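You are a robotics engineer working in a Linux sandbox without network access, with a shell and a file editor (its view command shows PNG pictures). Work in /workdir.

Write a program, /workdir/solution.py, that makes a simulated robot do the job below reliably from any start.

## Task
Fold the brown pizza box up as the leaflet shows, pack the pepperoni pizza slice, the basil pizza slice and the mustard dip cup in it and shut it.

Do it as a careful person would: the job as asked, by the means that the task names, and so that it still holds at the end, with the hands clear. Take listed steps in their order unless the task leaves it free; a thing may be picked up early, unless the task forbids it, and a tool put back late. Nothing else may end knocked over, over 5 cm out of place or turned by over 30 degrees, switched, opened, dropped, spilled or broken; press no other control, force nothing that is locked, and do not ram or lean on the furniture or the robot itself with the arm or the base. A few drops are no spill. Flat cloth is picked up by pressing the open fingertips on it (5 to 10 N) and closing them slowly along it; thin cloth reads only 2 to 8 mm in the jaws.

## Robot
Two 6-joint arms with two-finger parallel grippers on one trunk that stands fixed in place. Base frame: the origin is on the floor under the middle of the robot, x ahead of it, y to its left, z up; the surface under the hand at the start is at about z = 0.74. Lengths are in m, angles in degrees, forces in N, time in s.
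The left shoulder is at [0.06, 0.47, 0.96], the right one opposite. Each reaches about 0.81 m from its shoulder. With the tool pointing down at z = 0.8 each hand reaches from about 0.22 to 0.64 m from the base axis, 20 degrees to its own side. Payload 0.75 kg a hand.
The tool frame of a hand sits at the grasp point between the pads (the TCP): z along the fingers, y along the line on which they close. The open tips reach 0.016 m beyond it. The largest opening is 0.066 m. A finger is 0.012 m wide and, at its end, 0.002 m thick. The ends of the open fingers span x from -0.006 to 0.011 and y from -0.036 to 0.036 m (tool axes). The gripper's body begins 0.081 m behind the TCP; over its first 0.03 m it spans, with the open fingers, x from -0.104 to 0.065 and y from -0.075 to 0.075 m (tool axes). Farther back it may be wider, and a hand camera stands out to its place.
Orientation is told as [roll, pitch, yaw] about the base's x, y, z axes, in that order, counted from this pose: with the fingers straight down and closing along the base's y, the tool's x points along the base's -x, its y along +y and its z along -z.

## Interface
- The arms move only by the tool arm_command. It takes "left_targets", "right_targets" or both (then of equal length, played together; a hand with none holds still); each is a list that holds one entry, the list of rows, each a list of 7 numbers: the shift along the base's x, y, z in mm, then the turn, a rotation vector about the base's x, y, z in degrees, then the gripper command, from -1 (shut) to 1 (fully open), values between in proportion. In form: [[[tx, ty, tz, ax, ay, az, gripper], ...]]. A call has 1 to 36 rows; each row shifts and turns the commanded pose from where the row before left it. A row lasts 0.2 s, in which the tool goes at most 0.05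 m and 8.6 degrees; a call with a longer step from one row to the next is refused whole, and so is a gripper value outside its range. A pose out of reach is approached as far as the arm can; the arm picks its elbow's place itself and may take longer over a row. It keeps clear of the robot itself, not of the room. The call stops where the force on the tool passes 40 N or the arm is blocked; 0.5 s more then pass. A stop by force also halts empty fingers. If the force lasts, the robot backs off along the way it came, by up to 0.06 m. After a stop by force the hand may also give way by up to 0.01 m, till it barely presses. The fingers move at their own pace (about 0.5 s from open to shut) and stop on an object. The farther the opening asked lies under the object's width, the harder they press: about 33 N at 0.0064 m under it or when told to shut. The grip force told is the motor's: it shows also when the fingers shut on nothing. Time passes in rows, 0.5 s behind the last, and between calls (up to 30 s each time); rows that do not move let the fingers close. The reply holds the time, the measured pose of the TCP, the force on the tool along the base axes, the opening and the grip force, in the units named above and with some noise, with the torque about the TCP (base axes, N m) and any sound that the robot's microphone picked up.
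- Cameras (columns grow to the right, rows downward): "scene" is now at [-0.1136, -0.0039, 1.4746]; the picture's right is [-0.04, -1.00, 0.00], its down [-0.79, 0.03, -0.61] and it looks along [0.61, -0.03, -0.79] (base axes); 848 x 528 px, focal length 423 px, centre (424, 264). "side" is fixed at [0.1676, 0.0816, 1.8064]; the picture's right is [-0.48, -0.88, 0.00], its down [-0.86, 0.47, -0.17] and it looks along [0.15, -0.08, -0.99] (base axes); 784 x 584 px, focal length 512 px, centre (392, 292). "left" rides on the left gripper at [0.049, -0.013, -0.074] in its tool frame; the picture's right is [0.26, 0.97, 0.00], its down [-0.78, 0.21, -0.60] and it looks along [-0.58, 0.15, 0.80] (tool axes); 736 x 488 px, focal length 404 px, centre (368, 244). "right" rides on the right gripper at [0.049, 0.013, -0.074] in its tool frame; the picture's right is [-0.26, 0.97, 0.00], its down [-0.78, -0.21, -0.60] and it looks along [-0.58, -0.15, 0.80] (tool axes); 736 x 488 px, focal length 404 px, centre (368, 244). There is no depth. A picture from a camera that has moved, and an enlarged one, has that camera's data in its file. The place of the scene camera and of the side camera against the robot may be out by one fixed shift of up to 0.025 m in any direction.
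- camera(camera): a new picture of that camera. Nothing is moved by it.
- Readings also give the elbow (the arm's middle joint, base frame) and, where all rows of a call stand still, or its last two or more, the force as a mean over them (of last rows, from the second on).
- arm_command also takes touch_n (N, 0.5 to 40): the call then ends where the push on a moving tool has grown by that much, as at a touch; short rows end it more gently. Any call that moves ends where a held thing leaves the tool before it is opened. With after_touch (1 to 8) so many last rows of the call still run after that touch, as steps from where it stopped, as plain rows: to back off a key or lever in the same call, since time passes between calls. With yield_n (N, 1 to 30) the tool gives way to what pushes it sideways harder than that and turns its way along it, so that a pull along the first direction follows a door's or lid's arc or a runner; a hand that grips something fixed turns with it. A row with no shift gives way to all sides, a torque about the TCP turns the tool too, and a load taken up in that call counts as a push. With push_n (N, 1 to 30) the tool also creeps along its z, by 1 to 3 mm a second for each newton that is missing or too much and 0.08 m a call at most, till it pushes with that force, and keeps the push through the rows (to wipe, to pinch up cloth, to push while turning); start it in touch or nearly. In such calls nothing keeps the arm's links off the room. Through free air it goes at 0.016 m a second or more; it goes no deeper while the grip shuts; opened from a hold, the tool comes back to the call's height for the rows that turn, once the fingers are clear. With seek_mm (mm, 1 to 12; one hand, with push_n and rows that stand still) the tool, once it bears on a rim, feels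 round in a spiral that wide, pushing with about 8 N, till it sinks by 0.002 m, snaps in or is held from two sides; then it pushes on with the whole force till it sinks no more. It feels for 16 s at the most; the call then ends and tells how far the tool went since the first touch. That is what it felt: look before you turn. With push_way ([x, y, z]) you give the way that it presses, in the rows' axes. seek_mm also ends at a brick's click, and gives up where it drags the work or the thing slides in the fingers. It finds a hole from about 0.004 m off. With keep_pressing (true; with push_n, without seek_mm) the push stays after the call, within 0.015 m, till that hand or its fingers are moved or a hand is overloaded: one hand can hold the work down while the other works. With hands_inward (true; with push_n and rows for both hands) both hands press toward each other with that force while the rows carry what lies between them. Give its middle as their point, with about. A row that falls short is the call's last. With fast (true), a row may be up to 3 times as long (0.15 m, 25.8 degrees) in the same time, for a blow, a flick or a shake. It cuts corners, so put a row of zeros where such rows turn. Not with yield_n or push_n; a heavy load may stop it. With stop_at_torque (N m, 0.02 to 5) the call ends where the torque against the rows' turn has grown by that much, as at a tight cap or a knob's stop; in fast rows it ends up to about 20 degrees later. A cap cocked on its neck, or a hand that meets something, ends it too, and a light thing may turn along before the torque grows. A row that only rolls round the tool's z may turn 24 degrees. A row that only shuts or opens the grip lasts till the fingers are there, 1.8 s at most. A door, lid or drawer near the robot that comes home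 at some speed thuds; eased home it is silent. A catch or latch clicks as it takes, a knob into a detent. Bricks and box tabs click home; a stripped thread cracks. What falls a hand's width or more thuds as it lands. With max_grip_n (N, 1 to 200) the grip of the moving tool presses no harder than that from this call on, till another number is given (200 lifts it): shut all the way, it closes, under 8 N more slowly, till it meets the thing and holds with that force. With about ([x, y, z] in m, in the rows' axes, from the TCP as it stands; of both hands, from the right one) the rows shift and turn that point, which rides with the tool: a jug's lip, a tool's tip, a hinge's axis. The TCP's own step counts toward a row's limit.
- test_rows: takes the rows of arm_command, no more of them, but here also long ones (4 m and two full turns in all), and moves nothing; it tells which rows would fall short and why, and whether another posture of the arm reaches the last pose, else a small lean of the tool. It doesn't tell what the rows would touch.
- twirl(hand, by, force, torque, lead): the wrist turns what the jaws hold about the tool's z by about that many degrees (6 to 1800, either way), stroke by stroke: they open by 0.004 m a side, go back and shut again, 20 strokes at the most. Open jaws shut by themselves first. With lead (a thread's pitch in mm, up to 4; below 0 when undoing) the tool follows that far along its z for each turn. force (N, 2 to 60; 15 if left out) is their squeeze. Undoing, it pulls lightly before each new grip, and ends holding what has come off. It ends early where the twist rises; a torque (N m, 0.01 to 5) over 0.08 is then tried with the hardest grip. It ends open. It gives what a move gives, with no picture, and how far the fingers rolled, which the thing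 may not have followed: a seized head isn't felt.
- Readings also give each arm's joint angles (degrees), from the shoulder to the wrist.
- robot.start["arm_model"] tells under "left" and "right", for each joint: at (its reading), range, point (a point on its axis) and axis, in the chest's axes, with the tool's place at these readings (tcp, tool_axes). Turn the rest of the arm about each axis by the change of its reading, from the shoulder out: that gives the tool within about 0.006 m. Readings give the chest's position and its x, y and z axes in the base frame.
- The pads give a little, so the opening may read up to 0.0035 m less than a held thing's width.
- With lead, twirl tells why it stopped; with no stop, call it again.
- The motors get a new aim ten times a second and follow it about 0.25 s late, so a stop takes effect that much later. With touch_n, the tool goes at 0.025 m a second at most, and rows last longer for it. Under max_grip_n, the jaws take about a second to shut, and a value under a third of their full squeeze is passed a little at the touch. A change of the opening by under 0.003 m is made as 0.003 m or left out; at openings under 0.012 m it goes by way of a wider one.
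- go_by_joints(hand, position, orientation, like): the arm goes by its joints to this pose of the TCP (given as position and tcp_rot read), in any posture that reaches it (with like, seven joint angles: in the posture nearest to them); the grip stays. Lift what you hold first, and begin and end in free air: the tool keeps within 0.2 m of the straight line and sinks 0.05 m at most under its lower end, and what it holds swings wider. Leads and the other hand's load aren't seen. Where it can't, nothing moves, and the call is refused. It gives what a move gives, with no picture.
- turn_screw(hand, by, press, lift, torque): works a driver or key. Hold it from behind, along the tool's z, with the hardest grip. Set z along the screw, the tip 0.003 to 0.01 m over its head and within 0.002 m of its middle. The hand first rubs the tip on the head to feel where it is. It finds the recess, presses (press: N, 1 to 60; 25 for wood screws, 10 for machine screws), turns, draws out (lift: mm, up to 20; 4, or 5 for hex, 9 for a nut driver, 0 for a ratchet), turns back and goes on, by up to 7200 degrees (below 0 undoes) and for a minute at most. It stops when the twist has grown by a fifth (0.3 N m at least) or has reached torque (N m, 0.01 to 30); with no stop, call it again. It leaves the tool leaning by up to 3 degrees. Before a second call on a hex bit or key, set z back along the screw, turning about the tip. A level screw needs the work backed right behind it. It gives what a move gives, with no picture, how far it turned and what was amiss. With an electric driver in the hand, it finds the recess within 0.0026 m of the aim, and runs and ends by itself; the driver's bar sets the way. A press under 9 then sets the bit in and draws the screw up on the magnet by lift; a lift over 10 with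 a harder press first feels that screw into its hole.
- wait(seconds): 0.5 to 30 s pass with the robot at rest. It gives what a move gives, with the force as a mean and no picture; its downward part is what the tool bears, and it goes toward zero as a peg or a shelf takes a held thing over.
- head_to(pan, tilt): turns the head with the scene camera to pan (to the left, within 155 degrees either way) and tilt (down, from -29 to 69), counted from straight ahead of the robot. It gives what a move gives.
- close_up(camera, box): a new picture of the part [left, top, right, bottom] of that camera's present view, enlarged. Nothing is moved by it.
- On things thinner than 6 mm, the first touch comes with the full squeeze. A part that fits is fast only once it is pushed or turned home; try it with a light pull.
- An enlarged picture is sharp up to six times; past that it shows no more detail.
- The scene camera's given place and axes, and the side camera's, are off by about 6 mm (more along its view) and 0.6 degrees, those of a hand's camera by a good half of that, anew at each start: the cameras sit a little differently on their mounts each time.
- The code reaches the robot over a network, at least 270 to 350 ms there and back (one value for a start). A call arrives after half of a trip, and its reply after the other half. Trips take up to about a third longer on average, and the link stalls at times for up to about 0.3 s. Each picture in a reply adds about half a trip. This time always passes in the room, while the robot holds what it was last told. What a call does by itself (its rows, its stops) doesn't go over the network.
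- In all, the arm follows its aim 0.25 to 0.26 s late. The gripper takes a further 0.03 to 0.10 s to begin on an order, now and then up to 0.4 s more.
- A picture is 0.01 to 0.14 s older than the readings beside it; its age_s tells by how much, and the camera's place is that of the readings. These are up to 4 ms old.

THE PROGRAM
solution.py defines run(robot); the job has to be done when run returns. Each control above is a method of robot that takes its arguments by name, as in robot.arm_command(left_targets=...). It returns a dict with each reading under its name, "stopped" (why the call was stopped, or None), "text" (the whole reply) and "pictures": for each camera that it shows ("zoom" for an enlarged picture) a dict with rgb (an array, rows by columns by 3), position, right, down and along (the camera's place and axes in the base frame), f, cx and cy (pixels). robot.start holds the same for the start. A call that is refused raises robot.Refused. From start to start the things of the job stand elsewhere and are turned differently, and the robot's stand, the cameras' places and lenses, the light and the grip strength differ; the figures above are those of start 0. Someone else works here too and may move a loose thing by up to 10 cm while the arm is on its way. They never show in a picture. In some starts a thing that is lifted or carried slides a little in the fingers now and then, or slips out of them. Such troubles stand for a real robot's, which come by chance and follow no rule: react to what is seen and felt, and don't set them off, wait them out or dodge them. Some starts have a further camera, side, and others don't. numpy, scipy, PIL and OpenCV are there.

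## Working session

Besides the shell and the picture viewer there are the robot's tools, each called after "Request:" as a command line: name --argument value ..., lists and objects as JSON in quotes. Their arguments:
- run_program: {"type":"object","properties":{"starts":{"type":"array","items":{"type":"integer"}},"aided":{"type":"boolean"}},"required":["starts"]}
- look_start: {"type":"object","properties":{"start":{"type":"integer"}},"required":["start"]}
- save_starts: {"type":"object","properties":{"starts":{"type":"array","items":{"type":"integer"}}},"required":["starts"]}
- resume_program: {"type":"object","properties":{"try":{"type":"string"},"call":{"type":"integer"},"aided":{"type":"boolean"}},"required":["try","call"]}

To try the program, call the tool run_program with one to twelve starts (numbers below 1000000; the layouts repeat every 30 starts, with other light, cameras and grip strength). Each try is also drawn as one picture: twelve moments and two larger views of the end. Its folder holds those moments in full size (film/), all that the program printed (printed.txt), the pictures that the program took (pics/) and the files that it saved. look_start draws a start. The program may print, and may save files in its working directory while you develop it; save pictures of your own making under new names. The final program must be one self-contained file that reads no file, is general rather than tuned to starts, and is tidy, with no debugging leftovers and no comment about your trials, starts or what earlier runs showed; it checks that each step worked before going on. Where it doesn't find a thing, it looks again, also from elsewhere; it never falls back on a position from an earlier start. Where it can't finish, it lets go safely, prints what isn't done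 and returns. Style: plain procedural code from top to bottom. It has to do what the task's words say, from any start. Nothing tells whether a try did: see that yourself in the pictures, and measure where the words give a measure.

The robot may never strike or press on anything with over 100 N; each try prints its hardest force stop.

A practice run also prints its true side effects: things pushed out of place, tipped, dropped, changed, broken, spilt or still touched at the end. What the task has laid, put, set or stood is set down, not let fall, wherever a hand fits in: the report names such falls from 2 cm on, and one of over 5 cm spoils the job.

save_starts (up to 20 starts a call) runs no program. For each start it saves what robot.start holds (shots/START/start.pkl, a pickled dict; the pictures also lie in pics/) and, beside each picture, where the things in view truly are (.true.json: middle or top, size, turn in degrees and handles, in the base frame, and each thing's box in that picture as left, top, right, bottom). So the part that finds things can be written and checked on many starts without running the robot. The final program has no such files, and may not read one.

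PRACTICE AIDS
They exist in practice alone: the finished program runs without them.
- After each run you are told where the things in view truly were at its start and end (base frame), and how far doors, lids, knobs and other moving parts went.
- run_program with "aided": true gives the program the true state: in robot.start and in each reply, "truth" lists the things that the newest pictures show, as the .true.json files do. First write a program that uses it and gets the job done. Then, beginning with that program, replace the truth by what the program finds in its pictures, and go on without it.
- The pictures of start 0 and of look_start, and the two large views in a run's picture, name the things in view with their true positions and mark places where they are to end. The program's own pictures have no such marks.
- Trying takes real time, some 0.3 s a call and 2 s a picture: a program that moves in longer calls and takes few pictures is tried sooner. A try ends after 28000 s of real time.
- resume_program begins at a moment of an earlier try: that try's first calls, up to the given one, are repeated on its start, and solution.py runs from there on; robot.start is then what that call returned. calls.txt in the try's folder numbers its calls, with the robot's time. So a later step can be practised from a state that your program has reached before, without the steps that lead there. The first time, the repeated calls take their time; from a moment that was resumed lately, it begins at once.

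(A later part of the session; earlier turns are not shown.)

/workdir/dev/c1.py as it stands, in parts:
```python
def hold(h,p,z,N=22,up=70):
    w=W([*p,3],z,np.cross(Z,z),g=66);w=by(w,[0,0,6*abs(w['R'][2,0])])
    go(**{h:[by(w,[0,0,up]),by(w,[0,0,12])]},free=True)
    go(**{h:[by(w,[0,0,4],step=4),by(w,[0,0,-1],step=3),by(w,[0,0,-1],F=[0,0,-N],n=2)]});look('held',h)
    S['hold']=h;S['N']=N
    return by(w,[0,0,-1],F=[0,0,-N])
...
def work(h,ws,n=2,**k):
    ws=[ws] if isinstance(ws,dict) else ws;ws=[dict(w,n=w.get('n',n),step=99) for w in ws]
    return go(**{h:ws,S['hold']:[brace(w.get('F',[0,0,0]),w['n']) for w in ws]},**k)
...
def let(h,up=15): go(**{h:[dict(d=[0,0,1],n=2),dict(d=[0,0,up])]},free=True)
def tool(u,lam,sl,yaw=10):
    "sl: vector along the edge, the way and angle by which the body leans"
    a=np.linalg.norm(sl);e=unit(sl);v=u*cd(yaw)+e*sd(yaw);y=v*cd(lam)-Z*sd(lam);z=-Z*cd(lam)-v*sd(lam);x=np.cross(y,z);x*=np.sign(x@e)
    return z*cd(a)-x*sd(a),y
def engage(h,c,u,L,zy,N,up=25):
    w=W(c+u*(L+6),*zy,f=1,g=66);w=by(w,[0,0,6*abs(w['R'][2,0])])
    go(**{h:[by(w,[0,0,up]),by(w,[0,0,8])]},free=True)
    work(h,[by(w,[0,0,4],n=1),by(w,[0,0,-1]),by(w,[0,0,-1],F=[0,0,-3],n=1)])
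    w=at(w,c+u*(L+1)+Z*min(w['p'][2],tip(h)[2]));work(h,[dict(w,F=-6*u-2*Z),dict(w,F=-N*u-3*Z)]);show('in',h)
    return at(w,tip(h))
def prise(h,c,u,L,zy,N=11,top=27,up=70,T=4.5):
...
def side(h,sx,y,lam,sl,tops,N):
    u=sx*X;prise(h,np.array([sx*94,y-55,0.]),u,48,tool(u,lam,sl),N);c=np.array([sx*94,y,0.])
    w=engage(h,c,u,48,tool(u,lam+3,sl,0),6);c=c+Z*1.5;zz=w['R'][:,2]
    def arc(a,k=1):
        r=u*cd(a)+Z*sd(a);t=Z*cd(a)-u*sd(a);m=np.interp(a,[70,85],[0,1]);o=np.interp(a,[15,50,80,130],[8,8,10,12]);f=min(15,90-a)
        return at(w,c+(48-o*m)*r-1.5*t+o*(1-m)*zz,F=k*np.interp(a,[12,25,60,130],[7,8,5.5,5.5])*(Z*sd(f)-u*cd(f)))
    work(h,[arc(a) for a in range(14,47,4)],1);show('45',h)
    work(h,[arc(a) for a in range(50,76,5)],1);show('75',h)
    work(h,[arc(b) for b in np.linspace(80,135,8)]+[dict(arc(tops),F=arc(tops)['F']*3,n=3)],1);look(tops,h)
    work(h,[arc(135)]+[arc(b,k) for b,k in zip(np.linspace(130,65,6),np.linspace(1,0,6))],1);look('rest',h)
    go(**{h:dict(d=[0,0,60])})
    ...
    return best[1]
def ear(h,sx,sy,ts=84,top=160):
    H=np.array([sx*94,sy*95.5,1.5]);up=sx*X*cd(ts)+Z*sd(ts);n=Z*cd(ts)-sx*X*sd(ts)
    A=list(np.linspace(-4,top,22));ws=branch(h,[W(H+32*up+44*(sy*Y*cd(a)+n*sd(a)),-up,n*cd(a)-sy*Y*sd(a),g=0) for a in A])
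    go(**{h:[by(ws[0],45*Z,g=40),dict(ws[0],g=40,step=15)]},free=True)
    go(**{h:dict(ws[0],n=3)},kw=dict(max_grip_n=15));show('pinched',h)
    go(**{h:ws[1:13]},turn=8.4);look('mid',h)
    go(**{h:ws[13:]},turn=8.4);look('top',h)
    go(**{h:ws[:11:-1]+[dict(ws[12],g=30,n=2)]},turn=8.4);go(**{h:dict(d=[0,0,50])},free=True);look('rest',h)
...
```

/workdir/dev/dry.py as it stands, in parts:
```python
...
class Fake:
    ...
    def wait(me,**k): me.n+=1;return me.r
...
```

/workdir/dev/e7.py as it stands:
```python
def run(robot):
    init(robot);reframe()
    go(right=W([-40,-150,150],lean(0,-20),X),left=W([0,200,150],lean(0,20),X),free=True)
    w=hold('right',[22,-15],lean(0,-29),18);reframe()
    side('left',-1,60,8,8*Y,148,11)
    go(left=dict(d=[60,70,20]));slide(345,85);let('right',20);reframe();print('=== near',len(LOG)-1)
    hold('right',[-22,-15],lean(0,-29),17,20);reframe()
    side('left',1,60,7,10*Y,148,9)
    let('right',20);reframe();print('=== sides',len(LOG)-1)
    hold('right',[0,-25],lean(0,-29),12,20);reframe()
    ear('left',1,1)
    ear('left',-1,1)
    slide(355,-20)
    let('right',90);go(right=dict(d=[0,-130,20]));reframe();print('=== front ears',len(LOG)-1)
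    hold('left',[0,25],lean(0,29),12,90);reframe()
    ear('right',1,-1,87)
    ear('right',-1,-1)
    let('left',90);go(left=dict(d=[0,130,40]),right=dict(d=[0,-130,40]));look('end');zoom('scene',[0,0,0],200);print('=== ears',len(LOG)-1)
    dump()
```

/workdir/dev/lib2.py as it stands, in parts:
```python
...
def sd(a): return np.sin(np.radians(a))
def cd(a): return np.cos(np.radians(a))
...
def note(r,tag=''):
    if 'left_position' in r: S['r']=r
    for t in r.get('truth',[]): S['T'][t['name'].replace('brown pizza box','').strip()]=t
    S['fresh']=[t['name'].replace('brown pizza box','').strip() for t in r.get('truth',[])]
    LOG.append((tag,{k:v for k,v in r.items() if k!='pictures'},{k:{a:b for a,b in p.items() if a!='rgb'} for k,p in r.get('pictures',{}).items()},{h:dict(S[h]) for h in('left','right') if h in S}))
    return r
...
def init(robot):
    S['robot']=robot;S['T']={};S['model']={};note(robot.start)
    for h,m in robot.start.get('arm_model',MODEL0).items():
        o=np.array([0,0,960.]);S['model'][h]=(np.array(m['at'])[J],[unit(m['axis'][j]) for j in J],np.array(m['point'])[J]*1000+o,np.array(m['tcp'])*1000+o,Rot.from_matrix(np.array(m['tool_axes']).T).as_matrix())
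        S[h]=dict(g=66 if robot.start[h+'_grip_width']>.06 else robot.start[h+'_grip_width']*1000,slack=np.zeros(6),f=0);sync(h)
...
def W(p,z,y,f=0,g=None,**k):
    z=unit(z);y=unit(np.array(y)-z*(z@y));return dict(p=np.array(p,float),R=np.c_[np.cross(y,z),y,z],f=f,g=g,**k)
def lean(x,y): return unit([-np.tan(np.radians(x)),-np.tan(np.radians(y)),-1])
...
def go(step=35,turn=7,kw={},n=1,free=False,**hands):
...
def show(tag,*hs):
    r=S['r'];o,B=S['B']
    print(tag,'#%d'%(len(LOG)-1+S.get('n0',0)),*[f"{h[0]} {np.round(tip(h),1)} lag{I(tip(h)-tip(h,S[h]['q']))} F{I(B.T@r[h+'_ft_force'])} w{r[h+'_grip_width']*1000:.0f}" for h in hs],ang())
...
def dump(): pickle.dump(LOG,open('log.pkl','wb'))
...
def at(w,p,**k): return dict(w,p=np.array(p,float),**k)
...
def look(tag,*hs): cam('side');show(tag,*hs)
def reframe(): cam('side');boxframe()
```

```bash
cd /workdir; f=$(grep -l "^170 #34" runs/0*/out.txt); echo $f; cut -c1-170 $f | sed -n 5,30p; grep -h -A1 "^150 #20 \|^150 #41" runs/0*/out.txt | cut -c1-170
```

```text
runs/019_start0/out.txt
in #16 l [-139.2   54.9    0.3] lag(4 -0 0) F(-10 3 6) w66 rs=4 box(2 -1 1) -0 t0
45 #18 l [-128.6   54.6   28.4] lag(1 0 -0) F(-6 1 -4) w66 rs=41 box(2 -1 1) -0 t0
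75 #20 l [-101.8   52.5   41.7] lag(4 -2 3) F(-7 3 2) w66 rs=79 box(2 -1 1) -0 t0
135 #22 l [-63.7  51.8  31. ] lag(6 -3 3) F(-4 1 7) w66 rbe=-1 rfe=-1 rs=135 box(2 -1 1) -0 t0
rest #24 l [-113.    55.    38.1] lag(1 1 1) F(2 -3 -2) w66 rs=71 box(2 -1 1) -0 t0
150 #26 l [-58.8  54.7  26.7] lag(5 -0 6) F(-7 6 18) w66 rbe=-22 rfe=-22 rs=145 box(2 -1 1) -0 t0
rest #28 l [-112.5   54.7   38. ] lag(2 1 0) F(2 -2 -2) w66 rbe=-10 rfe=-10 rs=79 box(2 -1 1) -0 t0
160 #30 l [-57.2  56.   23.2] lag(4 1 8) F(-11 10 26) w66 rbe=-44 rfe=-44 rs=152 box(2 -1 1) -0 t0
rest #32 l [-112.4   53.3   38.2] lag(2 -1 1) F(3 -3 -2) w66 rbe=-31 rfe=-31 rs=86 box(2 -1 1) -0 t0
170 #34 l [-53.5  55.3  15.8] lag(5 0 7) F(-7 7 22) w66 rbe=-78 rfe=-78 rs=161 box(2 -1 1) -0 t0
rest #36 l [-112.7   53.9   36.7] lag(2 -0 -1) F(3 -3 -1) w66 rbe=-39 rfe=-39 rs=91 box(2 -1 1) -0 t0
178 #38 l [-53.   56.9  15.3] lag(5 2 11) F(-12 14 32) w66 rbe=-79 rfe=-79 rs=162 box(2 -1 1) -0 t0
rest #40 l [-113.1   54.5   36.9] lag(1 1 -1) F(2 -3 -2) w66 rbe=-42 rfe=-42 rs=94 box(2 -1 1) -0 t0
150 #41 l [-62.4  53.3  25. ] lag(1 -2 4) F(-16 6 28) w66 rbe=-26 rfe=-26 rs=147 box(0 -1 1) -0 t0
rest #43 l [-113.    54.5   34.3] lag(1 1 -1) F(3 -3 -2) w66 rbe=-14 rfe=-14 rs=77 box(0 -1 1) -0 t0
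--
150 #20 l [-60.3  51.7  24.8] lag(3 -3 4) F(-12 4 23) w66 rbe=-32 rfe=-32 rs=149 box(1 0 1) -0 t0
rest #22 l [-112.1   53.8   36.5] lag(2 0 1) F(2 -3 -2) w66 rbe=-23 rfe=-23 rs=78 box(1 0 1) -0 t0
```

```bash
cd /workdir; cat > dev/e11.py <<'E'
def side2(h,sx,y,lam,sl,N):
    u=sx*X;prise(h,np.array([sx*94,y-55,0.]),u,48,tool(u,lam,sl),N);c=np.array([sx*94,y,0.])
    w=engage(h,c,u,48,tool(u,lam+3,sl,0),6);c=c+Z*1.5;zz=w['R'][:,2]
    def arc(a,k=1):
        r=u*cd(a)+Z*sd(a);t=Z*cd(a)-u*sd(a);m=np.interp(a,[70,85],[0,1]);o=np.interp(a,[15,50,80,130],[8,8,10,12]);f=min(15,90-a)
        return at(w,c+(48-o*m)*r-1.5*t+o*(1-m)*zz,F=k*np.interp(a,[12,25,60,130],[7,8,5.5,5.5])*(Z*sd(f)-u*cd(f)))
    work(h,[arc(a) for a in range(14,47,4)],1);show('45',h)
    work(h,[arc(a) for a in range(50,76,5)],1);show('75',h)
    for T in (0,15,0,0,0,30):
        work(h,[arc(b) for b in np.linspace(80,135,8)],1)
        if T: note(S['robot'].wait(seconds=T))
        look('top %d'%T,h)
        work(h,[arc(b,k) for b,k in zip(np.linspace(130,65,6),np.linspace(1,0,6))],1);look('rest',h)
    note(S['robot'].wait(seconds=20));look('later',h)
    for b in (90,100,110,120,130):
        work(h,[arc(b,0)],4);look(b,h)
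    work(h,[arc(b,0) for b in np.linspace(130,65,6)],1);look('rest',h)
    go(**{h:dict(d=[0,0,60])})
def run(robot):
    init(robot);reframe()
    go(right=W([-40,-150,150],lean(0,-20),X),left=W([0,200,150],lean(0,20),X),free=True)
    w=hold('right',[22,-15],lean(0,-29),17);reframe()
    side2('left',-1,60,8,8*Y,11)
    let('right',20)
    dump()
E
cat dev/lib2.py dev/c1.py dev/e11.py > solution.py
```

```text
(no output)
```

Request:
run_program --starts '[0]' --aided true

```text
start 0: the program ran to its end; ended at 146 s after 60 calls; force stops 0; side effects: none; picture: runs/035_start0/film.png
truly, at the start (base frame, m): brown pizza box middle [0.387, 0.065, 0.741], turned 176.0 degrees; pepperoni pizza slice middle [0.351, 0.388, 0.75], turned -86.0 degrees; brown pizza box inside top [0.386, 0.063, 0.743], turned 176.0 degrees; basil pizza slice middle [0.444, 0.413, 0.75], turned 85.0 degrees; mustard dip cup middle [0.506, -0.392, 0.754], turned 157.0 degrees; brown pizza box right back ear middle [0.259, -0.049, 0.741], turned to 0.0 degrees (shut 90.0, open 0.0); brown pizza box back wall middle [0.377, -0.058, 0.741], turned to -0.0 degrees (shut 90.0, open 0.0); brown pizza box right lid wing middle [0.26, -0.171, 0.741], turned to 0.0 degrees (shut 90.0, open 0.0); brown pizza box right side middle [0.269, 0.074, 0.741], turned to 0.0 degrees (shut 90.0, open 0.0); brown pizza box lid middle [0.368, -0.176, 0.741], turned to 0.0 degrees (shut 90.0, open 0.0); brown pizza box left back ear middle [0.495, -0.067, 0.741], turned to 0.0 degrees (shut 90.0, open 0.0); brown pizza box inner wall middle [0.4, 0.242, 0.741], turned to 0.0 degrees (shut 90.0, open 0.0); brown pizza box wall top middle [0.398, 0.215, 0.741], turned to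 -0.0 degrees (shut 90.0, open 0.0); brown pizza box front wall middle [0.396, 0.188, 0.741], turned to -0.0 degrees (shut 90.0, open 0.0); brown pizza box left lid wing middle [0.476, -0.188, 0.741], turned to 0.0 degrees (shut 90.0, open 0.0); brown pizza box lid flap middle [0.359, -0.289, 0.741], turned to 0.0 degrees (shut 90.0, open 0.0)
truly, at the end (base frame, m): brown pizza box middle [0.391, 0.061, 0.742], turned 175.0 degrees; pepperoni pizza slice middle [0.351, 0.388, 0.75], turned -86.0 degrees; brown pizza box inside top [0.391, 0.059, 0.743], turned 175.0 degrees; basil pizza slice middle [0.444, 0.413, 0.75], turned 85.0 degrees; mustard dip cup middle [0.506, -0.392, 0.754], turned 157.0 degrees; brown pizza box left side middle [0.509, 0.05, 0.742], turned to 0.0 degrees (shut 90.0, open 0.0); brown pizza box back wall middle [0.379, -0.062, 0.742], turned to 0.0 degrees (shut 90.0, open 0.0); brown pizza box right front ear middle [0.306, 0.195, 0.765], turned to -0.7 degrees (shut 90.0, open 0.0); brown pizza box right side middle [0.295, 0.07, 0.766], turned to 83.2 degrees (shut 90.0, open 0.0); brown pizza box left back ear middle [0.497, -0.072, 0.742], turned to 0.0 degrees (shut 90.0, open 0.0); brown pizza box front wall middle [0.403, 0.184, 0.742], turned to 0.0 degrees (shut 90.0, open 0.0); brown pizza box right back ear middle [0.283, -0.052, 0.765], turned to -0.8 degrees (shut 90.0, open 0.0); brown pizza box wall top middle [0.405, 0.211, 0.742], turned to -0.0 degrees (shut 90.0, open 0.0); brown pizza box left front ear middle [0.52, 0.174, 0.742], turned to 0.0 degrees (shut 90.0, open 0.0); brown pizza box inner wall middle [0.408, 0.238, 0.742], turned to -0.0 degrees (shut 90.0, open 0.0); brown pizza box lid middle [0.368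, -0.179, 0.741], turned to -0.0 degrees (shut 90.0, open 0.0)
truly, parts that move: brown pizza box right back ear turns from 90 (shut) to 0 (open) degrees: 0 at the start, -10.5 to 0 on the way, -0.8 at the end; brown pizza box back wall turns from 90 (shut) to 0 (open) degrees: -0 at the start, -0 to -0 on the way, 0 at the end; brown pizza box right lid wing turns from 90 (shut) to 0 (open) degrees: 0 at the start, 0 to 0 on the way, 0 at the end; brown pizza box right side turns from 90 (shut) to 0 (open) degrees: 0 at the start, 0 to 139.5 on the way, 83.2 at the end; brown pizza box lid turns from 90 (shut) to 0 (open) degrees: 0 at the start, 0 to 0 on the way, -0 at the end; brown pizza box left back ear turns from 90 (shut) to 0 (open) degrees: 0 at the start, 0 to 0 on the way, 0 at the end; brown pizza box inner wall turns from 90 (shut) to 0 (open) degrees: 0 at the start, 0 to 0 on the way, -0 at the end; brown pizza box wall top turns from 90 (shut) to 0 (open) degrees: -0 at the start, -0 to -0 on the way, -0 at the end
```

```bash
cd /workdir; ./o
```

```text
held #5 r [ 24.3 -11.    4.6] lag(2 4 -0) F(0 0 18) w66  box(0 0 1) 1 t0
in #9 l [-143.1    3.     0.3] lag(-0 -2 -0) F(-15 3 7) w66  box(0 0 1) 1 t0
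prised #11 l [-139.     2.4   16.8] lag(-1 -1 -5) F(-14 -0 -5) w66 rs=20 box(1 -2 1) -0 t0
free #13 l [-153.1    3.9   19.7] lag(1 -1 -2) F(3 -4 -2) w66 rs=5 box(0 0 1) -0 t0
in #16 l [-140.9   61.1    0.3] lag(2 1 0) F(-9 3 5) w66 rs=4 box(0 0 1) -0 t0
45 #17 l [-130.2   60.7   25. ] lag(-3 2 -2) F(-10 3 -2) w66 rs=36 box(2 -1 1) -0 t0
75 #18 l [-100.9   58.    41. ] lag(5 -1 3) F(-8 4 3) w66 rs=78 box(3 -1 1) -0 t0
top 0 #20 l [-64.   57.9  31.1] lag(6 -2 3) F(-4 -0 6) w66 rbe=-1 rfe=-1 rs=135 box(3 -1 1) -0 t0
rest #22 l [-113.1   59.6   35.7] lag(1 1 0) F(2 -3 -2) w66 rs=70 box(3 -1 1) -0 t0
top 15 #25 l [-61.9  60.1  29.5] lag(8 0 1) F(-4 1 6) w66 rbe=-6 rfe=-6 rs=138 box(3 -1 1) -0 t0
rest #27 l [-112.7   59.8   36.1] lag(1 1 0) F(3 -3 -2) w66 rbe=-1 rfe=-1 rs=82 box(3 -1 1) -0 t0
top 0 #29 l [-62.5  61.6  30.9] lag(7 2 3) F(-5 3 8) w66 rbe=-3 rfe=-3 rs=136 box(3 -1 1) -0 t0
rest #31 l [-112.4   59.2   35. ] lag(2 0 -1) F(2 -3 -2) w66 rbe=-1 rfe=-1 rs=82 box(3 -1 1) -0 t0
top 0 #33 l [-62.2  61.2  30.2] lag(7 1 2) F(-5 5 8) w66 rbe=-4 rfe=-4 rs=137 box(3 -1 1) -0 t0
rest #35 l [-112.5   59.9   35.3] lag(1 1 -0) F(3 -3 -1) w66 rbe=-1 rfe=-1 rs=82 box(3 -1 1) -0 t0
top 0 #37 l [-62.7  62.3  29.6] lag(7 2 2) F(-6 3 8) w66 rbe=-5 rfe=-5 rs=137 box(3 -1 1) -0 t0
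rest #39 l [-112.7   59.3   35. ] lag(1 1 -1) F(3 -4 -2) w66 rbe=-1 rfe=-1 rs=82 box(3 -1 1) -0 t0
top 30 #42 l [-61.4  61.3  28. ] lag(8 1 -0) F(-4 3 6) w66 rbe=-10 rfe=-10 rs=140 box(3 -1 1) -0 t0
rest #44 l [-112.8   60.1   34.9] lag(1 1 -1) F(3 -3 -3) w66 rbe=-1 rfe=-1 rs=83 box(3 -1 1) -0 t0
later #46 l [-113.3   59.9   36.7] lag(1 1 1) F(1 -1 -1) w66  box(3 -1 1) -0 t0
90 #48 l [-96.5  60.2  38.2] lag(-1 0 -1) F(-4 3 1) w66 rs=84 box(3 -1 1) -0 t0
100 #50 l [-90.5  59.7  37.3] lag(-2 -0 -1) F(-3 3 1) w66 rs=93 box(3 -1 1) -0 t0
110 #52 l [-84.4  59.4  36.1] lag(-2 -1 -1) F(-4 4 2) w66 rs=104 box(3 -1 1) -0 t0
120 #54 l [-78.9  58.9  33.6] lag(-2 -1 -0) F(-4 3 4) w66 rs=113 box(3 -1 1) -0 t0
130 #56 l [-73.1  58.9  30.7] lag(-1 -1 1) F(-3 2 4) w66 rs=124 box(3 -1 1) -0 t0
rest #58 l [-112.4   59.8   35.6] lag(2 1 -0) F(2 -2 -3) w66 rs=83 box(3 -1 1) -0 t0
```

```bash
cd /workdir; python3 - <<'E'
s=open('dev/c1.py').read()
s=s.replace("n=3)],1);look(tops,h)","n=3)],1);note(S['robot'].wait(seconds=12));look(tops,h)")
s=s.replace("def ear(h,sx,sy,ts=84,top=160)","def ear(h,sx,sy,ts=86,top=148)")
open('dev/c1.py','w').write(s)
s=open('dev/e7.py').read().replace("ear('right',1,-1,87)","ear('right',1,-1,88)").replace(",148,",",146,")
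open('dev/e7.py','w').write(s)
E
cat dev/lib2.py dev/c1.py dev/e7.py > solution.py; python3 dev/dry.py
```

```text
left [ 21.5   6.2  58.9 -14.3  21.4 -69.2] [ 63.3  55.  132.   36.6  88.7 152.4]
right [  33.4    1.3   66.1   -5.7   25.  -166.1] [ 62.9  54.3 124.6  45.8  78.9 137.7]
106 calls 683 rows
```

Request:
run_program --starts '[0]' --aided true

```text
start 0: the program ran to its end; ended at 220 s after 113 calls; force stops 0; side effects: none; picture: runs/036_start0/film.png
truly, at the start (base frame, m): brown pizza box middle [0.387, 0.065, 0.741], turned 176.0 degrees; pepperoni pizza slice middle [0.351, 0.388, 0.75], turned -86.0 degrees; brown pizza box inside top [0.386, 0.063, 0.743], turned 176.0 degrees; basil pizza slice middle [0.444, 0.413, 0.75], turned 85.0 degrees; mustard dip cup middle [0.506, -0.392, 0.754], turned 157.0 degrees; brown pizza box right back ear middle [0.259, -0.049, 0.741], turned to 0.0 degrees (shut 90.0, open 0.0); brown pizza box back wall middle [0.377, -0.058, 0.741], turned to -0.0 degrees (shut 90.0, open 0.0); brown pizza box right lid wing middle [0.26, -0.171, 0.741], turned to 0.0 degrees (shut 90.0, open 0.0); brown pizza box right side middle [0.269, 0.074, 0.741], turned to 0.0 degrees (shut 90.0, open 0.0); brown pizza box lid middle [0.368, -0.176, 0.741], turned to 0.0 degrees (shut 90.0, open 0.0); brown pizza box left back ear middle [0.495, -0.067, 0.741], turned to 0.0 degrees (shut 90.0, open 0.0); brown pizza box inner wall middle [0.4, 0.242, 0.741], turned to 0.0 degrees (shut 90.0, open 0.0); brown pizza box wall top middle [0.398, 0.215, 0.741], turned to -0.0 degrees (shut 90.0, open 0.0); brown pizza box front wall middle [0.396, 0.188, 0.741], turned to -0.0 degrees (shut 90.0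, open 0.0); brown pizza box left lid wing middle [0.476, -0.188, 0.741], turned to 0.0 degrees (shut 90.0, open 0.0); brown pizza box lid flap middle [0.359, -0.289, 0.741], turned to 0.0 degrees (shut 90.0, open 0.0)
truly, at the end (base frame, m): brown pizza box middle [0.35, -0.008, 0.742], turned 180.0 degrees; pepperoni pizza slice middle [0.351, 0.388, 0.75], turned -86.0 degrees; brown pizza box inside top [0.35, -0.01, 0.743], turned 180.0 degrees; basil pizza slice middle [0.444, 0.413, 0.75], turned 85.0 degrees; mustard dip cup middle [0.506, -0.392, 0.754], turned 157.0 degrees; brown pizza box inner wall middle [0.352, 0.17, 0.742], turned to -0.0 degrees (shut 90.0, open 0.0); brown pizza box wall top middle [0.352, 0.143, 0.742], turned to -0.0 degrees (shut 90.0, open 0.0); brown pizza box right front ear middle [0.284, 0.094, 0.767], turned to 78.1 degrees (shut 90.0, open 0.0); brown pizza box lid middle [0.348, -0.249, 0.742], turned to -0.0 degrees (shut 90.0, open 0.0); brown pizza box front wall middle [0.351, 0.115, 0.742], turned to 0.0 degrees (shut 90.0, open 0.0); brown pizza box right lid wing middle [0.24, -0.252, 0.742], turned to 0.0 degrees (shut 90.0, open 0.0); brown pizza box right back ear middle [0.28, -0.108, 0.767], turned to 79.2 degrees (shut 90.0, open 0.0); brown pizza box left front ear middle [0.466, 0.108, 0.765], turned to -43.8 degrees (shut 90.0, open 0.0); brown pizza box back wall middle [0.349, -0.131, 0.742], turned to 0.0 degrees (shut 90.0, open 0.0); brown pizza box lid flap middle [0.347, -0.363, 0.742], turned to 0.0 degrees (shut 90.0, open 0.0); brown pizza box left lid wing middle [0.457, -0.253, 0.742], turned to 0.0 degrees (shut 90.0, open 0.0)
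truly, parts that move: brown pizza box right back ear turns from 90 (shut) to 0 (open) degrees: 0 at the start, -53.8 to 148.4 on the way, 79.2 at the end; brown pizza box back wall turns from 90 (shut) to 0 (open) degrees: -0 at the start, -0 to -0 on the way, 0 at the end; brown pizza box right lid wing turns from 90 (shut) to 0 (open) degrees: 0 at the start, 0 to 0 on the way, 0 at the end; brown pizza box right side turns from 90 (shut) to 0 (open) degrees: 0 at the start, 0 to 153.2 on the way, 86.4 at the end; brown pizza box lid turns from 90 (shut) to 0 (open) degrees: 0 at the start, 0 to 0 on the way, -0 at the end; brown pizza box left back ear turns from 90 (shut) to 0 (open) degrees: 0 at the start, -76.9 to 0 on the way, -43.6 at the end; brown pizza box inner wall turns from 90 (shut) to 0 (open) degrees: 0 at the start, 0 to 0 on the way, -0 at the end; brown pizza box wall top turns from 90 (shut) to 0 (open) degrees: -0 at the start, -0 to -0 on the way, -0 at the end
```

```bash
cd /workdir; ./o | grep -v "^in\|^45\|^75\|^free\|^held\|^pinched"
```

```text
prised #11 l [-139.7    3.1   16.9] lag(-2 -0 -5) F(-13 0 -5) w66 rs=20 box(1 -1 1) -0 t0
146 #21 l [-56.4  57.8  20.9] lag(9 -2 -2) F(-4 -2 8) w66 rbe=-54 rfe=-54 rs=153 box(2 -1 1) -0 t0
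rest #23 l [-112.6   60.2   35.8] lag(1 1 0) F(2 -4 -2) w66 rbe=-29 rfe=-29 rs=91 box(2 -1 1) -0 t0
at [351.  83. 740.]
slid #27 r [ 11.5 -10.4   4.5] lag(-3 3 -0) F(4 6 11) w66  box(0 0 1) -0 t0
=== near 29
SLIP #38 l [112.5  -7.6  14.4] lag(-25 -13 -9) F(9 -4 -3) w65  box(-3 2 1) 1 t0
prised #45 l [132.8   6.8  18.4] lag(-6 2 -5) F(5 -1 -2) w66 ls=3 box(-2 2 1) 1 t0
146 #55 l [56.9 60.1 15.5] lag(-8 0 -7) F(13 -2 14) w66 lbe=-77 lfe=-77 ls=160 box(-2 2 1) 1 t0
rest #57 l [114.2  57.3  36. ] lag(0 -1 0) F(-4 3 -0) w66 lbe=-44 lfe=-44 ls=96 box(-2 2 1) 1 t0
=== sides 60
mid #68 l [52.4 99.2 36.6] lag(-0 -2 0) F(-3 2 1) w0  box(0 0 1) 0 t0
top #70 l [72.8 56.9 35.6] lag(-0 -1 1) F(-4 3 1) w0  box(0 0 1) 0 t0
rest #73 l [ 53.  100.1  85.3] lag(0 0 0) F(-1 0 -2) w30  box(0 0 1) 0 t0
mid #77 l [-53.3 101.9  35.3] lag(-1 1 -1) F(-2 2 -3) w2 rfe=83 rs=86 box(0 0 1) 0 t0
top #79 l [-72.7  59.7  33.8] lag(0 2 -1) F(-2 5 -1) w2 rfe=148 rs=87 box(0 0 1) 0 t0
rest #82 l [-50.9  98.8  87.2] lag(0 0 0) F(-0 0 -2) w30 rfe=78 rs=86 box(0 0 1) 0 t0
at [351.  -6. 740.]
slid #84 r [  0.6 -37.8   4.2] lag(-3 1 -1) F(3 4 8) w66  box(0 0 1) -0 t0
=== front ears 87
mid #95 r [  52.6 -101.1   35. ] lag(1 -0 -0) F(-3 -3 2) w0  box(0 0 1) 1 t0
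top #97 r [ 72.3 -57.5  34.7] lag(1 1 0) F(-3 -5 1) w0  box(0 0 1) 1 t0
rest #100 r [  52.7 -100.3   83.4] lag(0 0 0) F(0 0 -2) w30  box(0 0 1) 1 t0
mid #104 r [ -53.3 -102.    36.1] lag(-1 -1 -0) F(-2 -4 -1) w2 rbe=83 box(0 0 1) 1 t0
top #106 r [-72.8 -60.8  34.5] lag(0 -3 -1) F(-3 -5 -0) w2 rbe=148 box(0 0 1) 1 t0
rest #109 r [-52.4 -99.2  86.5] lag(0 0 0) F(-0 0 -2) w30 rbe=79 box(0 0 1) 1 t0
end #112  box(0 0 2) 1 t0
=== ears 113
```

```bash
cd /workdir; sed -i "s/F=arc(tops)\['F'\]\*3/F=arc(tops)['F']*1.6/; s/np.linspace(-4,top,22)/np.linspace(-10,top,22)/; s/by(ws\[0\],45\*Z,g=40),dict(ws\[0\],g=40,step=15)/by(ws[0],45*Z,g=56),dict(ws[0],g=56,step=15)/" dev/c1.py; cat dev/lib2.py dev/c1.py dev/e7.py > solution.py; python3 dev/dry.py
```

```text
HIT call 94 gap 1000000000 row 0 low 0 (-0 25 5) (-104 -139 33)
HIT call 95 gap 1000000000 row 0 low 0 (-0 25 5) (-104 -139 33)
left [ 21.5   6.   58.9 -14.3  21.4 -75.3] [ 63.3  55.  132.6  36.6  88.7 152.4]
right [  33.3    1.    66.1   -5.7   25.  -166.1] [ 62.9  54.3 124.9  45.8  78.9 137.7]
106 calls 684 rows
```

Request:
run_program --starts '[0]' --aided true

```text
start 0: the program crashed; ended at 156 s after 81 calls; force stops 0; side effects: pizza box is still touched; picture: runs/037_start0/film.png
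truly, at the start (base frame, m): brown pizza box middle [0.387, 0.065, 0.741], turned 176.0 degrees; pepperoni pizza slice middle [0.351, 0.388, 0.75], turned -86.0 degrees; brown pizza box inside top [0.386, 0.063, 0.743], turned 176.0 degrees; basil pizza slice middle [0.444, 0.413, 0.75], turned 85.0 degrees; mustard dip cup middle [0.506, -0.392, 0.754], turned 157.0 degrees; brown pizza box right back ear middle [0.259, -0.049, 0.741], turned to 0.0 degrees (shut 90.0, open 0.0); brown pizza box back wall middle [0.377, -0.058, 0.741], turned to -0.0 degrees (shut 90.0, open 0.0); brown pizza box right lid wing middle [0.26, -0.171, 0.741], turned to 0.0 degrees (shut 90.0, open 0.0); brown pizza box right side middle [0.269, 0.074, 0.741], turned to 0.0 degrees (shut 90.0, open 0.0); brown pizza box lid middle [0.368, -0.176, 0.741], turned to 0.0 degrees (shut 90.0, open 0.0); brown pizza box left back ear middle [0.495, -0.067, 0.741], turned to 0.0 degrees (shut 90.0, open 0.0); brown pizza box inner wall middle [0.4, 0.242, 0.741], turned to 0.0 degrees (shut 90.0, open 0.0); brown pizza box wall top middle [0.398, 0.215, 0.741], turned to -0.0 degrees (shut 90.0, open 0.0); brown pizza box front wall middle [0.396, 0.188, 0.741], turned to -0.0 degrees (shut 90.0, open 0.0); brown pizza box left lid wing middle [0.476, -0.188, 0.741], turned to 0.0 degrees (shut 90.0, open 0.0); brown pizza box lid flap middle [0.359, -0.289, 0.741], turned to 0.0 degrees (shut 90.0, open 0.0)
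truly, at the end (base frame, m): brown pizza box middle [0.342, 0.091, 0.741], turned -179.0 degrees; pepperoni pizza slice middle [0.351, 0.388, 0.75], turned -86.0 degrees; brown pizza box inside top [0.342, 0.089, 0.743], turned -179.0 degrees; basil pizza slice middle [0.444, 0.413, 0.75], turned 85.0 degrees; mustard dip cup middle [0.506, -0.392, 0.754], turned 157.0 degrees; brown pizza box right front ear middle [0.238, 0.214, 0.765], turned to -13.2 degrees (shut 90.0, open 0.0); brown pizza box back wall middle [0.344, -0.032, 0.741], turned to 0.0 degrees (shut 90.0, open 0.0); brown pizza box right side middle [0.247, 0.09, 0.766], turned to 87.1 degrees (shut 90.0, open 0.0); brown pizza box left side middle [0.438, 0.093, 0.766], turned to 85.9 degrees (shut 90.0, open 0.0); brown pizza box wall top middle [0.34, 0.242, 0.742], turned to -0.0 degrees (shut 90.0, open 0.0); brown pizza box front wall middle [0.34, 0.214, 0.742], turned to 0.0 degrees (shut 90.0, open 0.0); brown pizza box inner wall middle [0.339, 0.269, 0.742], turned to -0.0 degrees (shut 90.0, open 0.0); brown pizza box right back ear middle [0.243, -0.032, 0.765], turned to -13.2 degrees (shut 90.0, open 0.0); brown pizza box left back ear middle [0.456, -0.024, 0.764], turned to -38.3 degrees (shut 90.0, open 0.0); brown pizza box left front ear middle [0.408, 0.194, 0.768], turned to 78.7 degrees (shut 90.0, open 0.0); brown pizza box lid middle [0.346, -0.15, 0.741], turned to -0.0 degrees (shut 90.0, open 0.0)
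truly, parts that move: brown pizza box right back ear turns from 90 (shut) to 0 (open) degrees: 0 at the start, -27.9 to 0 on the way, -13.2 at the end; brown pizza box back wall turns from 90 (shut) to 0 (open) degrees: -0 at the start, -0 to -0 on the way, 0 at the end; brown pizza box right lid wing turns from 90 (shut) to 0 (open) degrees: 0 at the start, 0 to 0 on the way, 0 at the end; brown pizza box right side turns from 90 (shut) to 0 (open) degrees: 0 at the start, 0 to 146.6 on the way, 87.1 at the end; brown pizza box lid turns from 90 (shut) to 0 (open) degrees: 0 at the start, 0 to 0 on the way, -0 at the end; brown pizza box left back ear turns from 90 (shut) to 0 (open) degrees: 0 at the start, -69.3 to 0 on the way, -38.3 at the end; brown pizza box inner wall turns from 90 (shut) to 0 (open) degrees: 0 at the start, 0 to 0 on the way, -0 at the end; brown pizza box wall top turns from 90 (shut) to 0 (open) degrees: -0 at the start, -0 to -0 on the way, -0 at the end
Traceback (most recent call last):
  File "solution.py", line 223, in run
    ear('left',-1,1)
    ~~~^^^^^^^^^^^^^
  File "solution.py", line 192, in ear
    go(**{h:[by(ws[0],45*Z,g=56),dict(ws[0],g=56,step=15)]},free=True)
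    ~~^^^^^^^^^^^^^^^^^^^^^^^^^^^^^^^^^^^^^^^^^^^^^^^^^^^^^^^^^^^^^^^^
  File "solution.py", line 96, in go
    print('STOP',r['stopped']);print(r['text'][-200:]);show('stop',*hands);dump();raise SystemError
                                                                                  ^^^^^^^^^^^^^^^^^
SystemError
```

```bash
cd /workdir; ./o | grep -v "^in\|^45\|^75\|^free\|^held\|^pinched\|^mid"
```

```text
prised #11 l [-138.1    2.4   17.3] lag(-0 -1 -5) F(-13 -1 -5) w66 rs=21 box(2 -2 1) 1 t0
146 #21 l [-58.2  57.2  24.9] lag(7 -3 2) F(-5 1 10) w66 rbe=-28 rfe=-28 rs=147 box(3 0 1) -0 t0
rest #23 l [-113.7   59.1   36.7] lag(0 0 1) F(3 -2 -2) w66 rbe=-13 rfe=-13 rs=87 box(3 0 1) -0 t0
at [352.  84. 740.]
slid #27 r [ 9.6 -9.9  4.2] lag(-3 3 -1) F(2 5 11) w66  box(0 0 1) 0 t0
=== near 29
SLIP #38 l [111.3  -7.1  15. ] lag(-26 -14 -8) F(8 -3 -2) w66  box(-4 3 1) 2 t0
SLIP #45 l [109.   -9.9  14.2] lag(-29 -15 -9) F(4 -3 -1) w66 ls=1 box(-4 2 1) 1 t0
prised #52 l [137.6   8.   19.3] lag(-0 3 -4) F(17 -3 -3) w66 ls=23 box(-2 1 1) 0 t0
146 #62 l [58.7 58.5 17.9] lag(-6 -2 -5) F(5 -1 8) w66 lbe=-69 lfe=-69 ls=158 box(0 1 1) 0 t0
rest #64 l [113.4  56.2  37.4] lag(-1 -2 2) F(-4 3 0) w66 lbe=-38 lfe=-38 ls=94 box(0 1 1) 0 t0
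=== sides 67
top #77 l [73.4 58.8 35.7] lag(0 1 1) F(-4 5 2) w2 lfe=148 box(0 0 1) 0 t0
rest #80 l [ 53.5 102.8  86.1] lag(0 0 0) F(-1 -0 -3) w30 lfe=79 box(0 0 1) 0 t0
STOP None
chest position: [-0.0003, -0.0001, 0.96]
chest axes: [[1.0, 0.0, 0.0002], [0.0, 1.0, 0.0001], [-0.0002, -0.0001, 1.0]]
head pan, tilt: [-2.4, 52.4]
stop #81 l [-104.3  140.6   41.4] lag(-0 2 9) F(-1 -0 1) w56  box(0 0 1) 0 t0
    ~~^^^^^^^^^^^^^^^^^^^^^^^^^^^^^^^^^^^^^^^^^^^^^^^^^^^^^^^^^^^^^^^^
  File "solution.py", line 96, in go
    print('STOP',r['stopped']);print(r['text'][-200:]);show('stop',*hands);dump();raise SystemError
                                                                                  ^^^^^^^^^^^^^^^^^
SystemError
```

```bash
cd /workdir; cat dev/e9.py; for r in 023 024 025 026 027; do echo == $r; grep -c . runs/${r}_start0/out.txt; grep -h "^in\|prised\|SLIP\|STOP\|---" runs/${r}_start0/out.txt | cut -c1-120 | head -24; done
```

```text
def trial(h,sx,y,N,lam,sl,yaw,fy):
    boxframe()
    u=sx*X;L=48;c=np.array([sx*94,y,0.]);w=W(c+u*(L+6),*tool(u,lam,sl*Y,yaw),f=1,g=66);w=by(w,[0,0,6*abs(w['R'][2,0])])
    go(**{h:[by(w,[0,0,15]),by(w,[0,0,8])]},free=True)
    work(h,[by(w,[0,0,4],n=1),by(w,[0,0,-1]),by(w,[0,0,-1],F=[0,0,-2],n=1)])
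    w=at(w,c+u*(L+1)+Z*tip(h)[2])
    work(h,[dict(w,F=-6*u-Z),dict(w,F=-N*u-2*Z+fy*Y)])
    a=tip(h);Fa=S['B'][1].T@S['r'][h+'_ft_force'];c=tip(h)-u*L
    def arc(a,N): r=u*cd(a)+Z*sd(a);t=Z*cd(a)-u*sd(a);return at(w,c+L*r,F=-N*r+min(a/13,1)*4.5*t+fy*Y*(N>0))
    n=('right side','left side')[sx>0];out=[]
    work(h,[arc(a,N) for a in (0,1,3,6,9,12)],1);cam('side')
    print(N,lam,sl,yaw,fy,'in',a,I(Fa),np.round(tip(h)-a,1),I(S['B'][1].T@S['r'][h+'_ft_force']),'slip %.1f'%(tip(h)[2]-a[2]-48*sd(S['T'][n]['now'])),S['T'][n]['now'],ang()[-17:])
    work(h,[dict(arc(12,0),F=[0,0,0])],3)
def run(robot):
    init(robot);reframe()
    go(right=W([-40,-150,150],lean(0,-20),X),left=W([-100,200,150],lean(0,20),X),free=True)
    w=hold('right',[10,-10],lean(0,-29),20)
    go(left=W([-146,40,70],lean(-5,10),X,f=-1));reframe()
    for i in range(3):
        for a in ((11,6,8,10,0),(11,12,8,10,0),(11,12,8,4,0),(14,6,8,10,0),(11,6,8,10,3),(11,6,8,10,-3),(11,6,2,4,0),(14,12,2,4,2)):
            trial('left',-1,30,*a)
    dump()
== 023
7
STOP stopped in row 5 (right hand): the arm was blocked (hand on something outside); the commanded pose is now the measu
== 024
13
== 025
39
in #9 l [-142.9   27.7    0.3] lag(0 -2 0) F(-15 5 5) w66  box(0 -1 1) -0 t0
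SLIP #11 l [-104.6   37.3   27.4] lag(32 10 3) F(-1 -0 -2) w66  box(5 -3 1) -1 t0
in #16 l [-142.    29.2    0.8] lag(1 -1 0) F(-15 4 4) w66  box(1 0 1) -0 t0
SLIP #18 l [-103.8   39.3   29.4] lag(32 10 5) F(0 -0 -3) w66  box(2 0 1) -1 t0
in #23 l [-142.5   29.9    0.6] lag(1 -0 0) F(-15 6 5) w66  box(1 0 1) -0 t0
SLIP #25 l [-106.1   39.5   29.5] lag(30 10 5) F(-0 1 -3) w66  box(3 -1 1) -1 t0
in #30 l [-142.5   29.5    0.6] lag(1 -1 0) F(-16 5 6) w66  box(0 0 1) -1 t0
prised #32 l [-134.8   30.4   20.5] lag(1 1 -4) F(-14 2 -3) w66 rs=26 box(4 -0 1) -1 t0
in #37 l [-141.1   55.1    0.3] lag(2 0 0) F(-8 3 5) w66  box(0 0 1) -0 t0
in #48 l [143.9  29.1   1.6] lag(1 -1 0) F(18 -2 1) w66  box(0 0 1) -0 t0
prised #50 l [134.7  36.7  12.6] lag(-3 8 -13) F(18 -0 -4) w66 ls=13 box(-6 2 1) 3 t0
in #55 l [142.8  54.1   2. ] lag(-0 -1 0) F(9 -2 -1) w66  box(0 0 1) 0 t0
STOP stopped in row 4 (left hand): the force on the tool passed its limit at 44 N (the readings are from after the stop)
== 026
25
== 027
18
in #9 l [-143.2   29.6    0.5] lag(-0 -0 0) F(-15 4 7) w66  box(0 0 1) 1 t0
prised #11 l [-139.1   29.8   18. ] lag(-1 0 -4) F(-13 1 -4) w66 rs=22 box(1 -1 1) -0 t0
in #16 l [-140.6   54.5    0.5] lag(2 -1 0) F(-8 1 2) w66  box(0 0 1) -0 t0
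in #35 l [144.1  30.2   1.3] lag(1 0 0) F(17 -3 0) w66  box(0 0 1) -0 t0
STOP stopped in row 11 (right hand): the force on the tool passed its limit at 40 N (the readings are from after the sto
```

```bash
cd /workdir; cut -c1-150 runs/024_start0/out.txt runs/026_start0/out.txt; grep -h "^in\|SLIP\|prised" runs/03[67]_start0/out.txt | cut -c1-130
```

```text
held #5 r [-19.   12.6   4.2] lag(1 3 -1) F(0 -0 20) w66  box(0 0 1) 1 t0
11 5 10 0 in [142.6  39.8   1.6] (16 -4 -2) [-4.6  3.1  5.6] (14 -2 -4) slip -0.1 [-4.8  3.2  6.7] (17 -3 -4) slip -0.2 (-8 -3 22) =8 box(-4 -0 1) 2 t
11 5 10 10 in [143.1  38.9   1.5] (20 -5 -1) [-2.9  1.7  7.6] (17 -4 -3) slip -0.6 [-2.9  1.9  8.3] (17 -2 -4) slip -0.6 (-10 -3 25) =11 box(-2 1 1) 0
11 5 10 -10 in [143.2  40.8   1.4] (20 -5 -0) [-34.2 -26.8   3.2] (4 -4 -1) slip 3.2 [-35.4 -27.4   3.6] (3 -3 -1) slip 3.6 (-7 -1 24) s=0 box(0 0 1) 
11 10 10 0 in [143.1  38.9   1.9] (19 -5 -1) [-1.3  0.6  9.3] (20 -5 -5) slip -0.3 [-1.5  0.7  9.8] (19 -4 -4) slip -0.3 (-7 -0 24) 12 box(-0 1 1) -0 
11 5 10 0 in [142.7  39.7   2. ] (18 -5 -2) [-1.9  1.1 10.4] (18 -4 -5) slip -0.7 [-2.2  1.1 11.1] (17 -3 -5) slip -0.5 (-9 -2 24) 14 box(-1 -0 1) 0 t
11 5 10 10 in [143.   39.8   1.8] (20 -6 0) [-1.7  1.   8.2] (19 -4 -4) slip -1.0 [-2.   1.4  9.2] (20 -4 -4) slip -0.4 (-10 -3 25) =12 box(-2 1 1) 0 
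11 5 10 -10 in [144.   41.8   1.5] (16 -2 -2) [-35.6 -27.5   2.8] (4 -4 -3) slip 2.8 [-36.2 -27.5   3.5] (5 -3 -3) slip 3.5 (-8 -2 22) s=0 box(1 0 1) 
11 10 10 0 in [142.5  38.4   1.8] (17 -2 -2) [-1.2  1.   9.3] (20 -6 -4) slip -0.2 [-1.6  0.9  9.8] (18 -4 -3) slip -0.3 (-10 -3 24) 12 box(-1 1 1) -0
11 5 10 0 in [142.6  38.7   5.5] (20 -6 -2) [-3.1  0.1 13.2] (16 -4 -3) slip -5.0 [-3.5  0.2 14.9] (12 -0 -3) slip -4.2 (-10 -6 25) s=24 box(0 0 1) 1 
11 5 10 10 in [142.6  39.8   1.8] (20 -4 -1) [-2.7  0.1 10.6] (16 -3 -2) slip -6.8 [-2.9  0.  11.2] (17 -2 -2) slip -6.8 (-11 -5 26) s=22 box(0 0 1) 1
11 5 10 -10 in [142.2  37.4   1.9] (18 -5 -1) [-2.4  0.1  9.2] (16 -3 -3) slip -8.9 [-2.8  0.2 10.1] (16 -2 -2) slip -8.5 (-10 -6 26) s=23 box(0 0 1) 
11 10 10 0 in [140.8  38.1   2.2] (11 0 -0) [-2.3  0.3  9.3] (15 -3 -2) slip -8.1 [-2.8  0.1 10. ] (16 -2 -2) slip -8.1 (-10 -4 26) s=22 box(0 0 1) 1 
held #5 r [11.  -7.8  4.3] lag(1 2 -1) F(-3 -2 23) w66  box(0 0 1) 1 t0
11 6 8 10 0 in [-143.1   26.8    1.9] (-15 3 1) [36.8  7.7 18.8] (0 0 -2) slip 18.7 0.2 box(1 -1 1) -0 t0
11 12 8 10 0 in [-142.8   30.9    0.2] (-17 6 5) [0.4 0.  8.2] (-13 2 -5) slip 0.1 9.7  box(0 0 1) -0 t0
11 12 8 4 0 in [-141.9   28.4    0.6] (-14 2 3) [ 1.4 -0.2  8.7] (-13 1 -6) slip -0.2 10.7  box(1 0 1) -0 t0
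14 6 8 10 0 in [-142.5   29.5    0.6] (-19 4 4) [6.  1.1 8.6] (-15 1 -6) slip -0.5 10.9 box(5 -2 1) -1 t0
11 6 8 10 3 in [-142.2   29.5    0.6] (-15 1 7) [0.7 0.1 6.3] (-14 -1 -5) slip -0.8 8.5  box(1 0 1) -0 t0
11 6 8 10 -3 in [-142.4   29.7    0.4] (-17 8 6) [ 1.7 -0.8  6.9] (-13 4 -6) slip -0.3 8.6 9 box(2 0 1) 0 t0
11 6 2 4 0 in [-142.3   28.9   -0.1] (-15 4 3) [ 0.4 -0.1  7.4] (-13 1 -5) slip -0.1 8.9  box(0 -1 1) 0 t0
14 12 2 4 2 in [-141.5   28.8    0.5] (-17 1 2) [42.3 17.9 18.3] (0 -0 -1) slip 18.3 0.0  box(2 0 1) -1 t0
11 6 8 10 0 in [-143.    29.6    0.4] (-17 5 9) [ 0.7 -0.1  5.8] (-15 2 -4) slip -0.3 7.3  box(0 0 1) -0 t0
11 12 8 10 0 in [-143.    31.4    0.9] (-17 6 6) [0.5 0.  7.4] (-14 2 -6) slip -0.1 9.0  box(0 0 1) -0 t0
11 12 8 4 0 in [-141.7   29.9    0.6] (-15 3 5) [1.1 0.5 7.9] (-14 1 -4) slip -0.3 9.8  box(1 0 1) -0 t0
14 6 8 10 0 in [-142.6   27.1    0.7] (-21 4 4) [3.9 0.1 6.5] (-17 2 -5) slip -0.1 8.0 box(3 -2 1) -1 t0
11 6 8 10 3 in [-142.2   31.5    0.9] (-16 3 6) [2.3 1.2 8.2] (-13 -2 -4) slip 8.2 -0.0 box(2 -1 1) -2 t0
11 6 8 10 -3 in [-142.6   30.7    0.7] (-16 9 5) [ 0.3 -0.4  6.4] (-14 5 -6) slip -0.0 7.7 8 box(0 0 1) 1 t0
11 6 2 4 0 in [-143.    27.9    0.1] (-16 4 2) [ 0.6 -0.1  6.5] (-15 3 -6) slip -0.5 8.4  box(0 0 1) -0 t0
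14 12 2 4 2 in [-142.1   30.6    0.4] (-18 2 5) [0.8 0.5 7. ] (-16 -1 -4) slip -1.0 9.7  box(1 0 1) -0 t0
11 6 8 10 0 in [-142.9   31.4    0.8] (-18 6 8) [ 0.5 -0.1  7.5] (-15 2 -5) slip -0.2 9.2  box(0 0 1) -0 t0
11 12 8 10 0 in [-116.3   40.1    7.2] (-3 3 1) [32.5  7.5 21.6] (1 -1 -2) slip 21.6 0.0 ox(-1 -0 1) -0 t0
11 12 8 4 0 in [-141.7   31.1    0.9] (-16 4 6) [ 0.8 -0.4  7.8] (-15 2 -5) slip -0.4 9.9  box(1 0 1) -0 t0
14 6 8 10 0 in [-142.9   28.9    0.3] (-19 4 4) [0.8 0.1 6.2] (-16 1 -5) slip -0.6 8.1  box(0 0 1) -0 t0
11 6 8 10 3 in [-142.4   29.7    0.6] (-17 0 9) [0.6 0.3 7. ] (-15 -1 -5) slip 0.0 8.4  box(1 0 1) 0 t0
11 6 8 10 -3 in [-142.7   32.6    0.9] (-18 10 7) [ 0.9 -1.   7.7] (-14 3 -5) slip -0.0 9.3  box(0 -1 1) 0 t0
11 6 2 4 0 in [-142.8   28.     0.3] (-17 4 3) [ 0.6 -0.2  6.2] (-14 2 -5) slip -0.5 8.1 8 box(0 0 1) 0 t0
14 12 2 4 2 in [-142.    30.9    0.1] (-19 3 6) [5.9 4.3 7.1] (-14 -0 -5) slip 0.0 8.4 box(5 -0 1) -3 t0
in #9 l [-143.1    3.5    0.2] lag(-0 -2 -0) F(-15 4 7) w66  box(0 0 1) 1 t0
prised #11 l [-139.7    3.1   16.9] lag(-2 -0 -5) F(-13 0 -5) w66 rs=20 box(1 -1 1) -0 t0
in #16 l [-140.7   60.7    0.2] lag(2 1 0) F(-10 4 8) w66  box(1 0 1) -0 t0
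in #36 l [143.5   5.5   1.5] lag(1 0 0) F(17 -3 -1) w66  box(-0 1 1) -0 t0
SLIP #38 l [112.5  -7.6  14.4] lag(-25 -13 -9) F(9 -4 -3) w65  box(-3 2 1) 1 t0
in #43 l [143.8   4.8   1.3] lag(1 -0 0) F(17 -3 -2) w66  box(0 0 1) -0 t0
prised #45 l [132.8   6.8  18.4] lag(-6 2 -5) F(5 -1 -2) w66 ls=3 box(-2 2 1) 1 t0
in #50 l [142.2  59.3   1.6] lag(-1 -1 1) F(12 -4 1) w66  box(0 0 1) 0 t0
in #9 l [-143.     3.     0.3] lag(-0 -2 -0) F(-15 4 7) w66  box(0 0 1) 1 t0
prised #11 l [-138.1    2.4   17.3] lag(-0 -1 -5) F(-13 -1 -5) w66 rs=21 box(2 -2 1) 1 t0
in #16 l [-140.5   59.8    0.6] lag(3 -0 0) F(-9 4 4) w66  box(1 1 1) -0 t0
in #36 l [142.3   7.1   1.5] lag(-1 2 0) F(11 1 -1) w66  box(-1 1 1) 0 t0
SLIP #38 l [111.3  -7.1  15. ] lag(-26 -14 -8) F(8 -3 -2) w66  box(-4 3 1) 2 t0
in #43 l [143.2   5.4   1.4] lag(0 0 0) F(17 -2 1) w66  box(0 0 1) 0 t0
SLIP #45 l [109.   -9.9  14.2] lag(-29 -15 -9) F(4 -3 -1) w66 ls=1 box(-4 2 1) 1 t0
in #50 l [142.9   5.    1.4] lag(-0 0 0) F(15 -3 0) w66  box(-1 0 1) 0 t0
prised #52 l [137.6   8.   19.3] lag(-0 3 -4) F(17 -3 -3) w66 ls=23 box(-2 1 1) 0 t0
in #57 l [142.4  58.7   1.6] lag(-1 -1 1) F(12 -4 0) w66  box(0 0 1) 0 t0
ints allow a turn about the tool's z of: [10.0, 0.0]
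```

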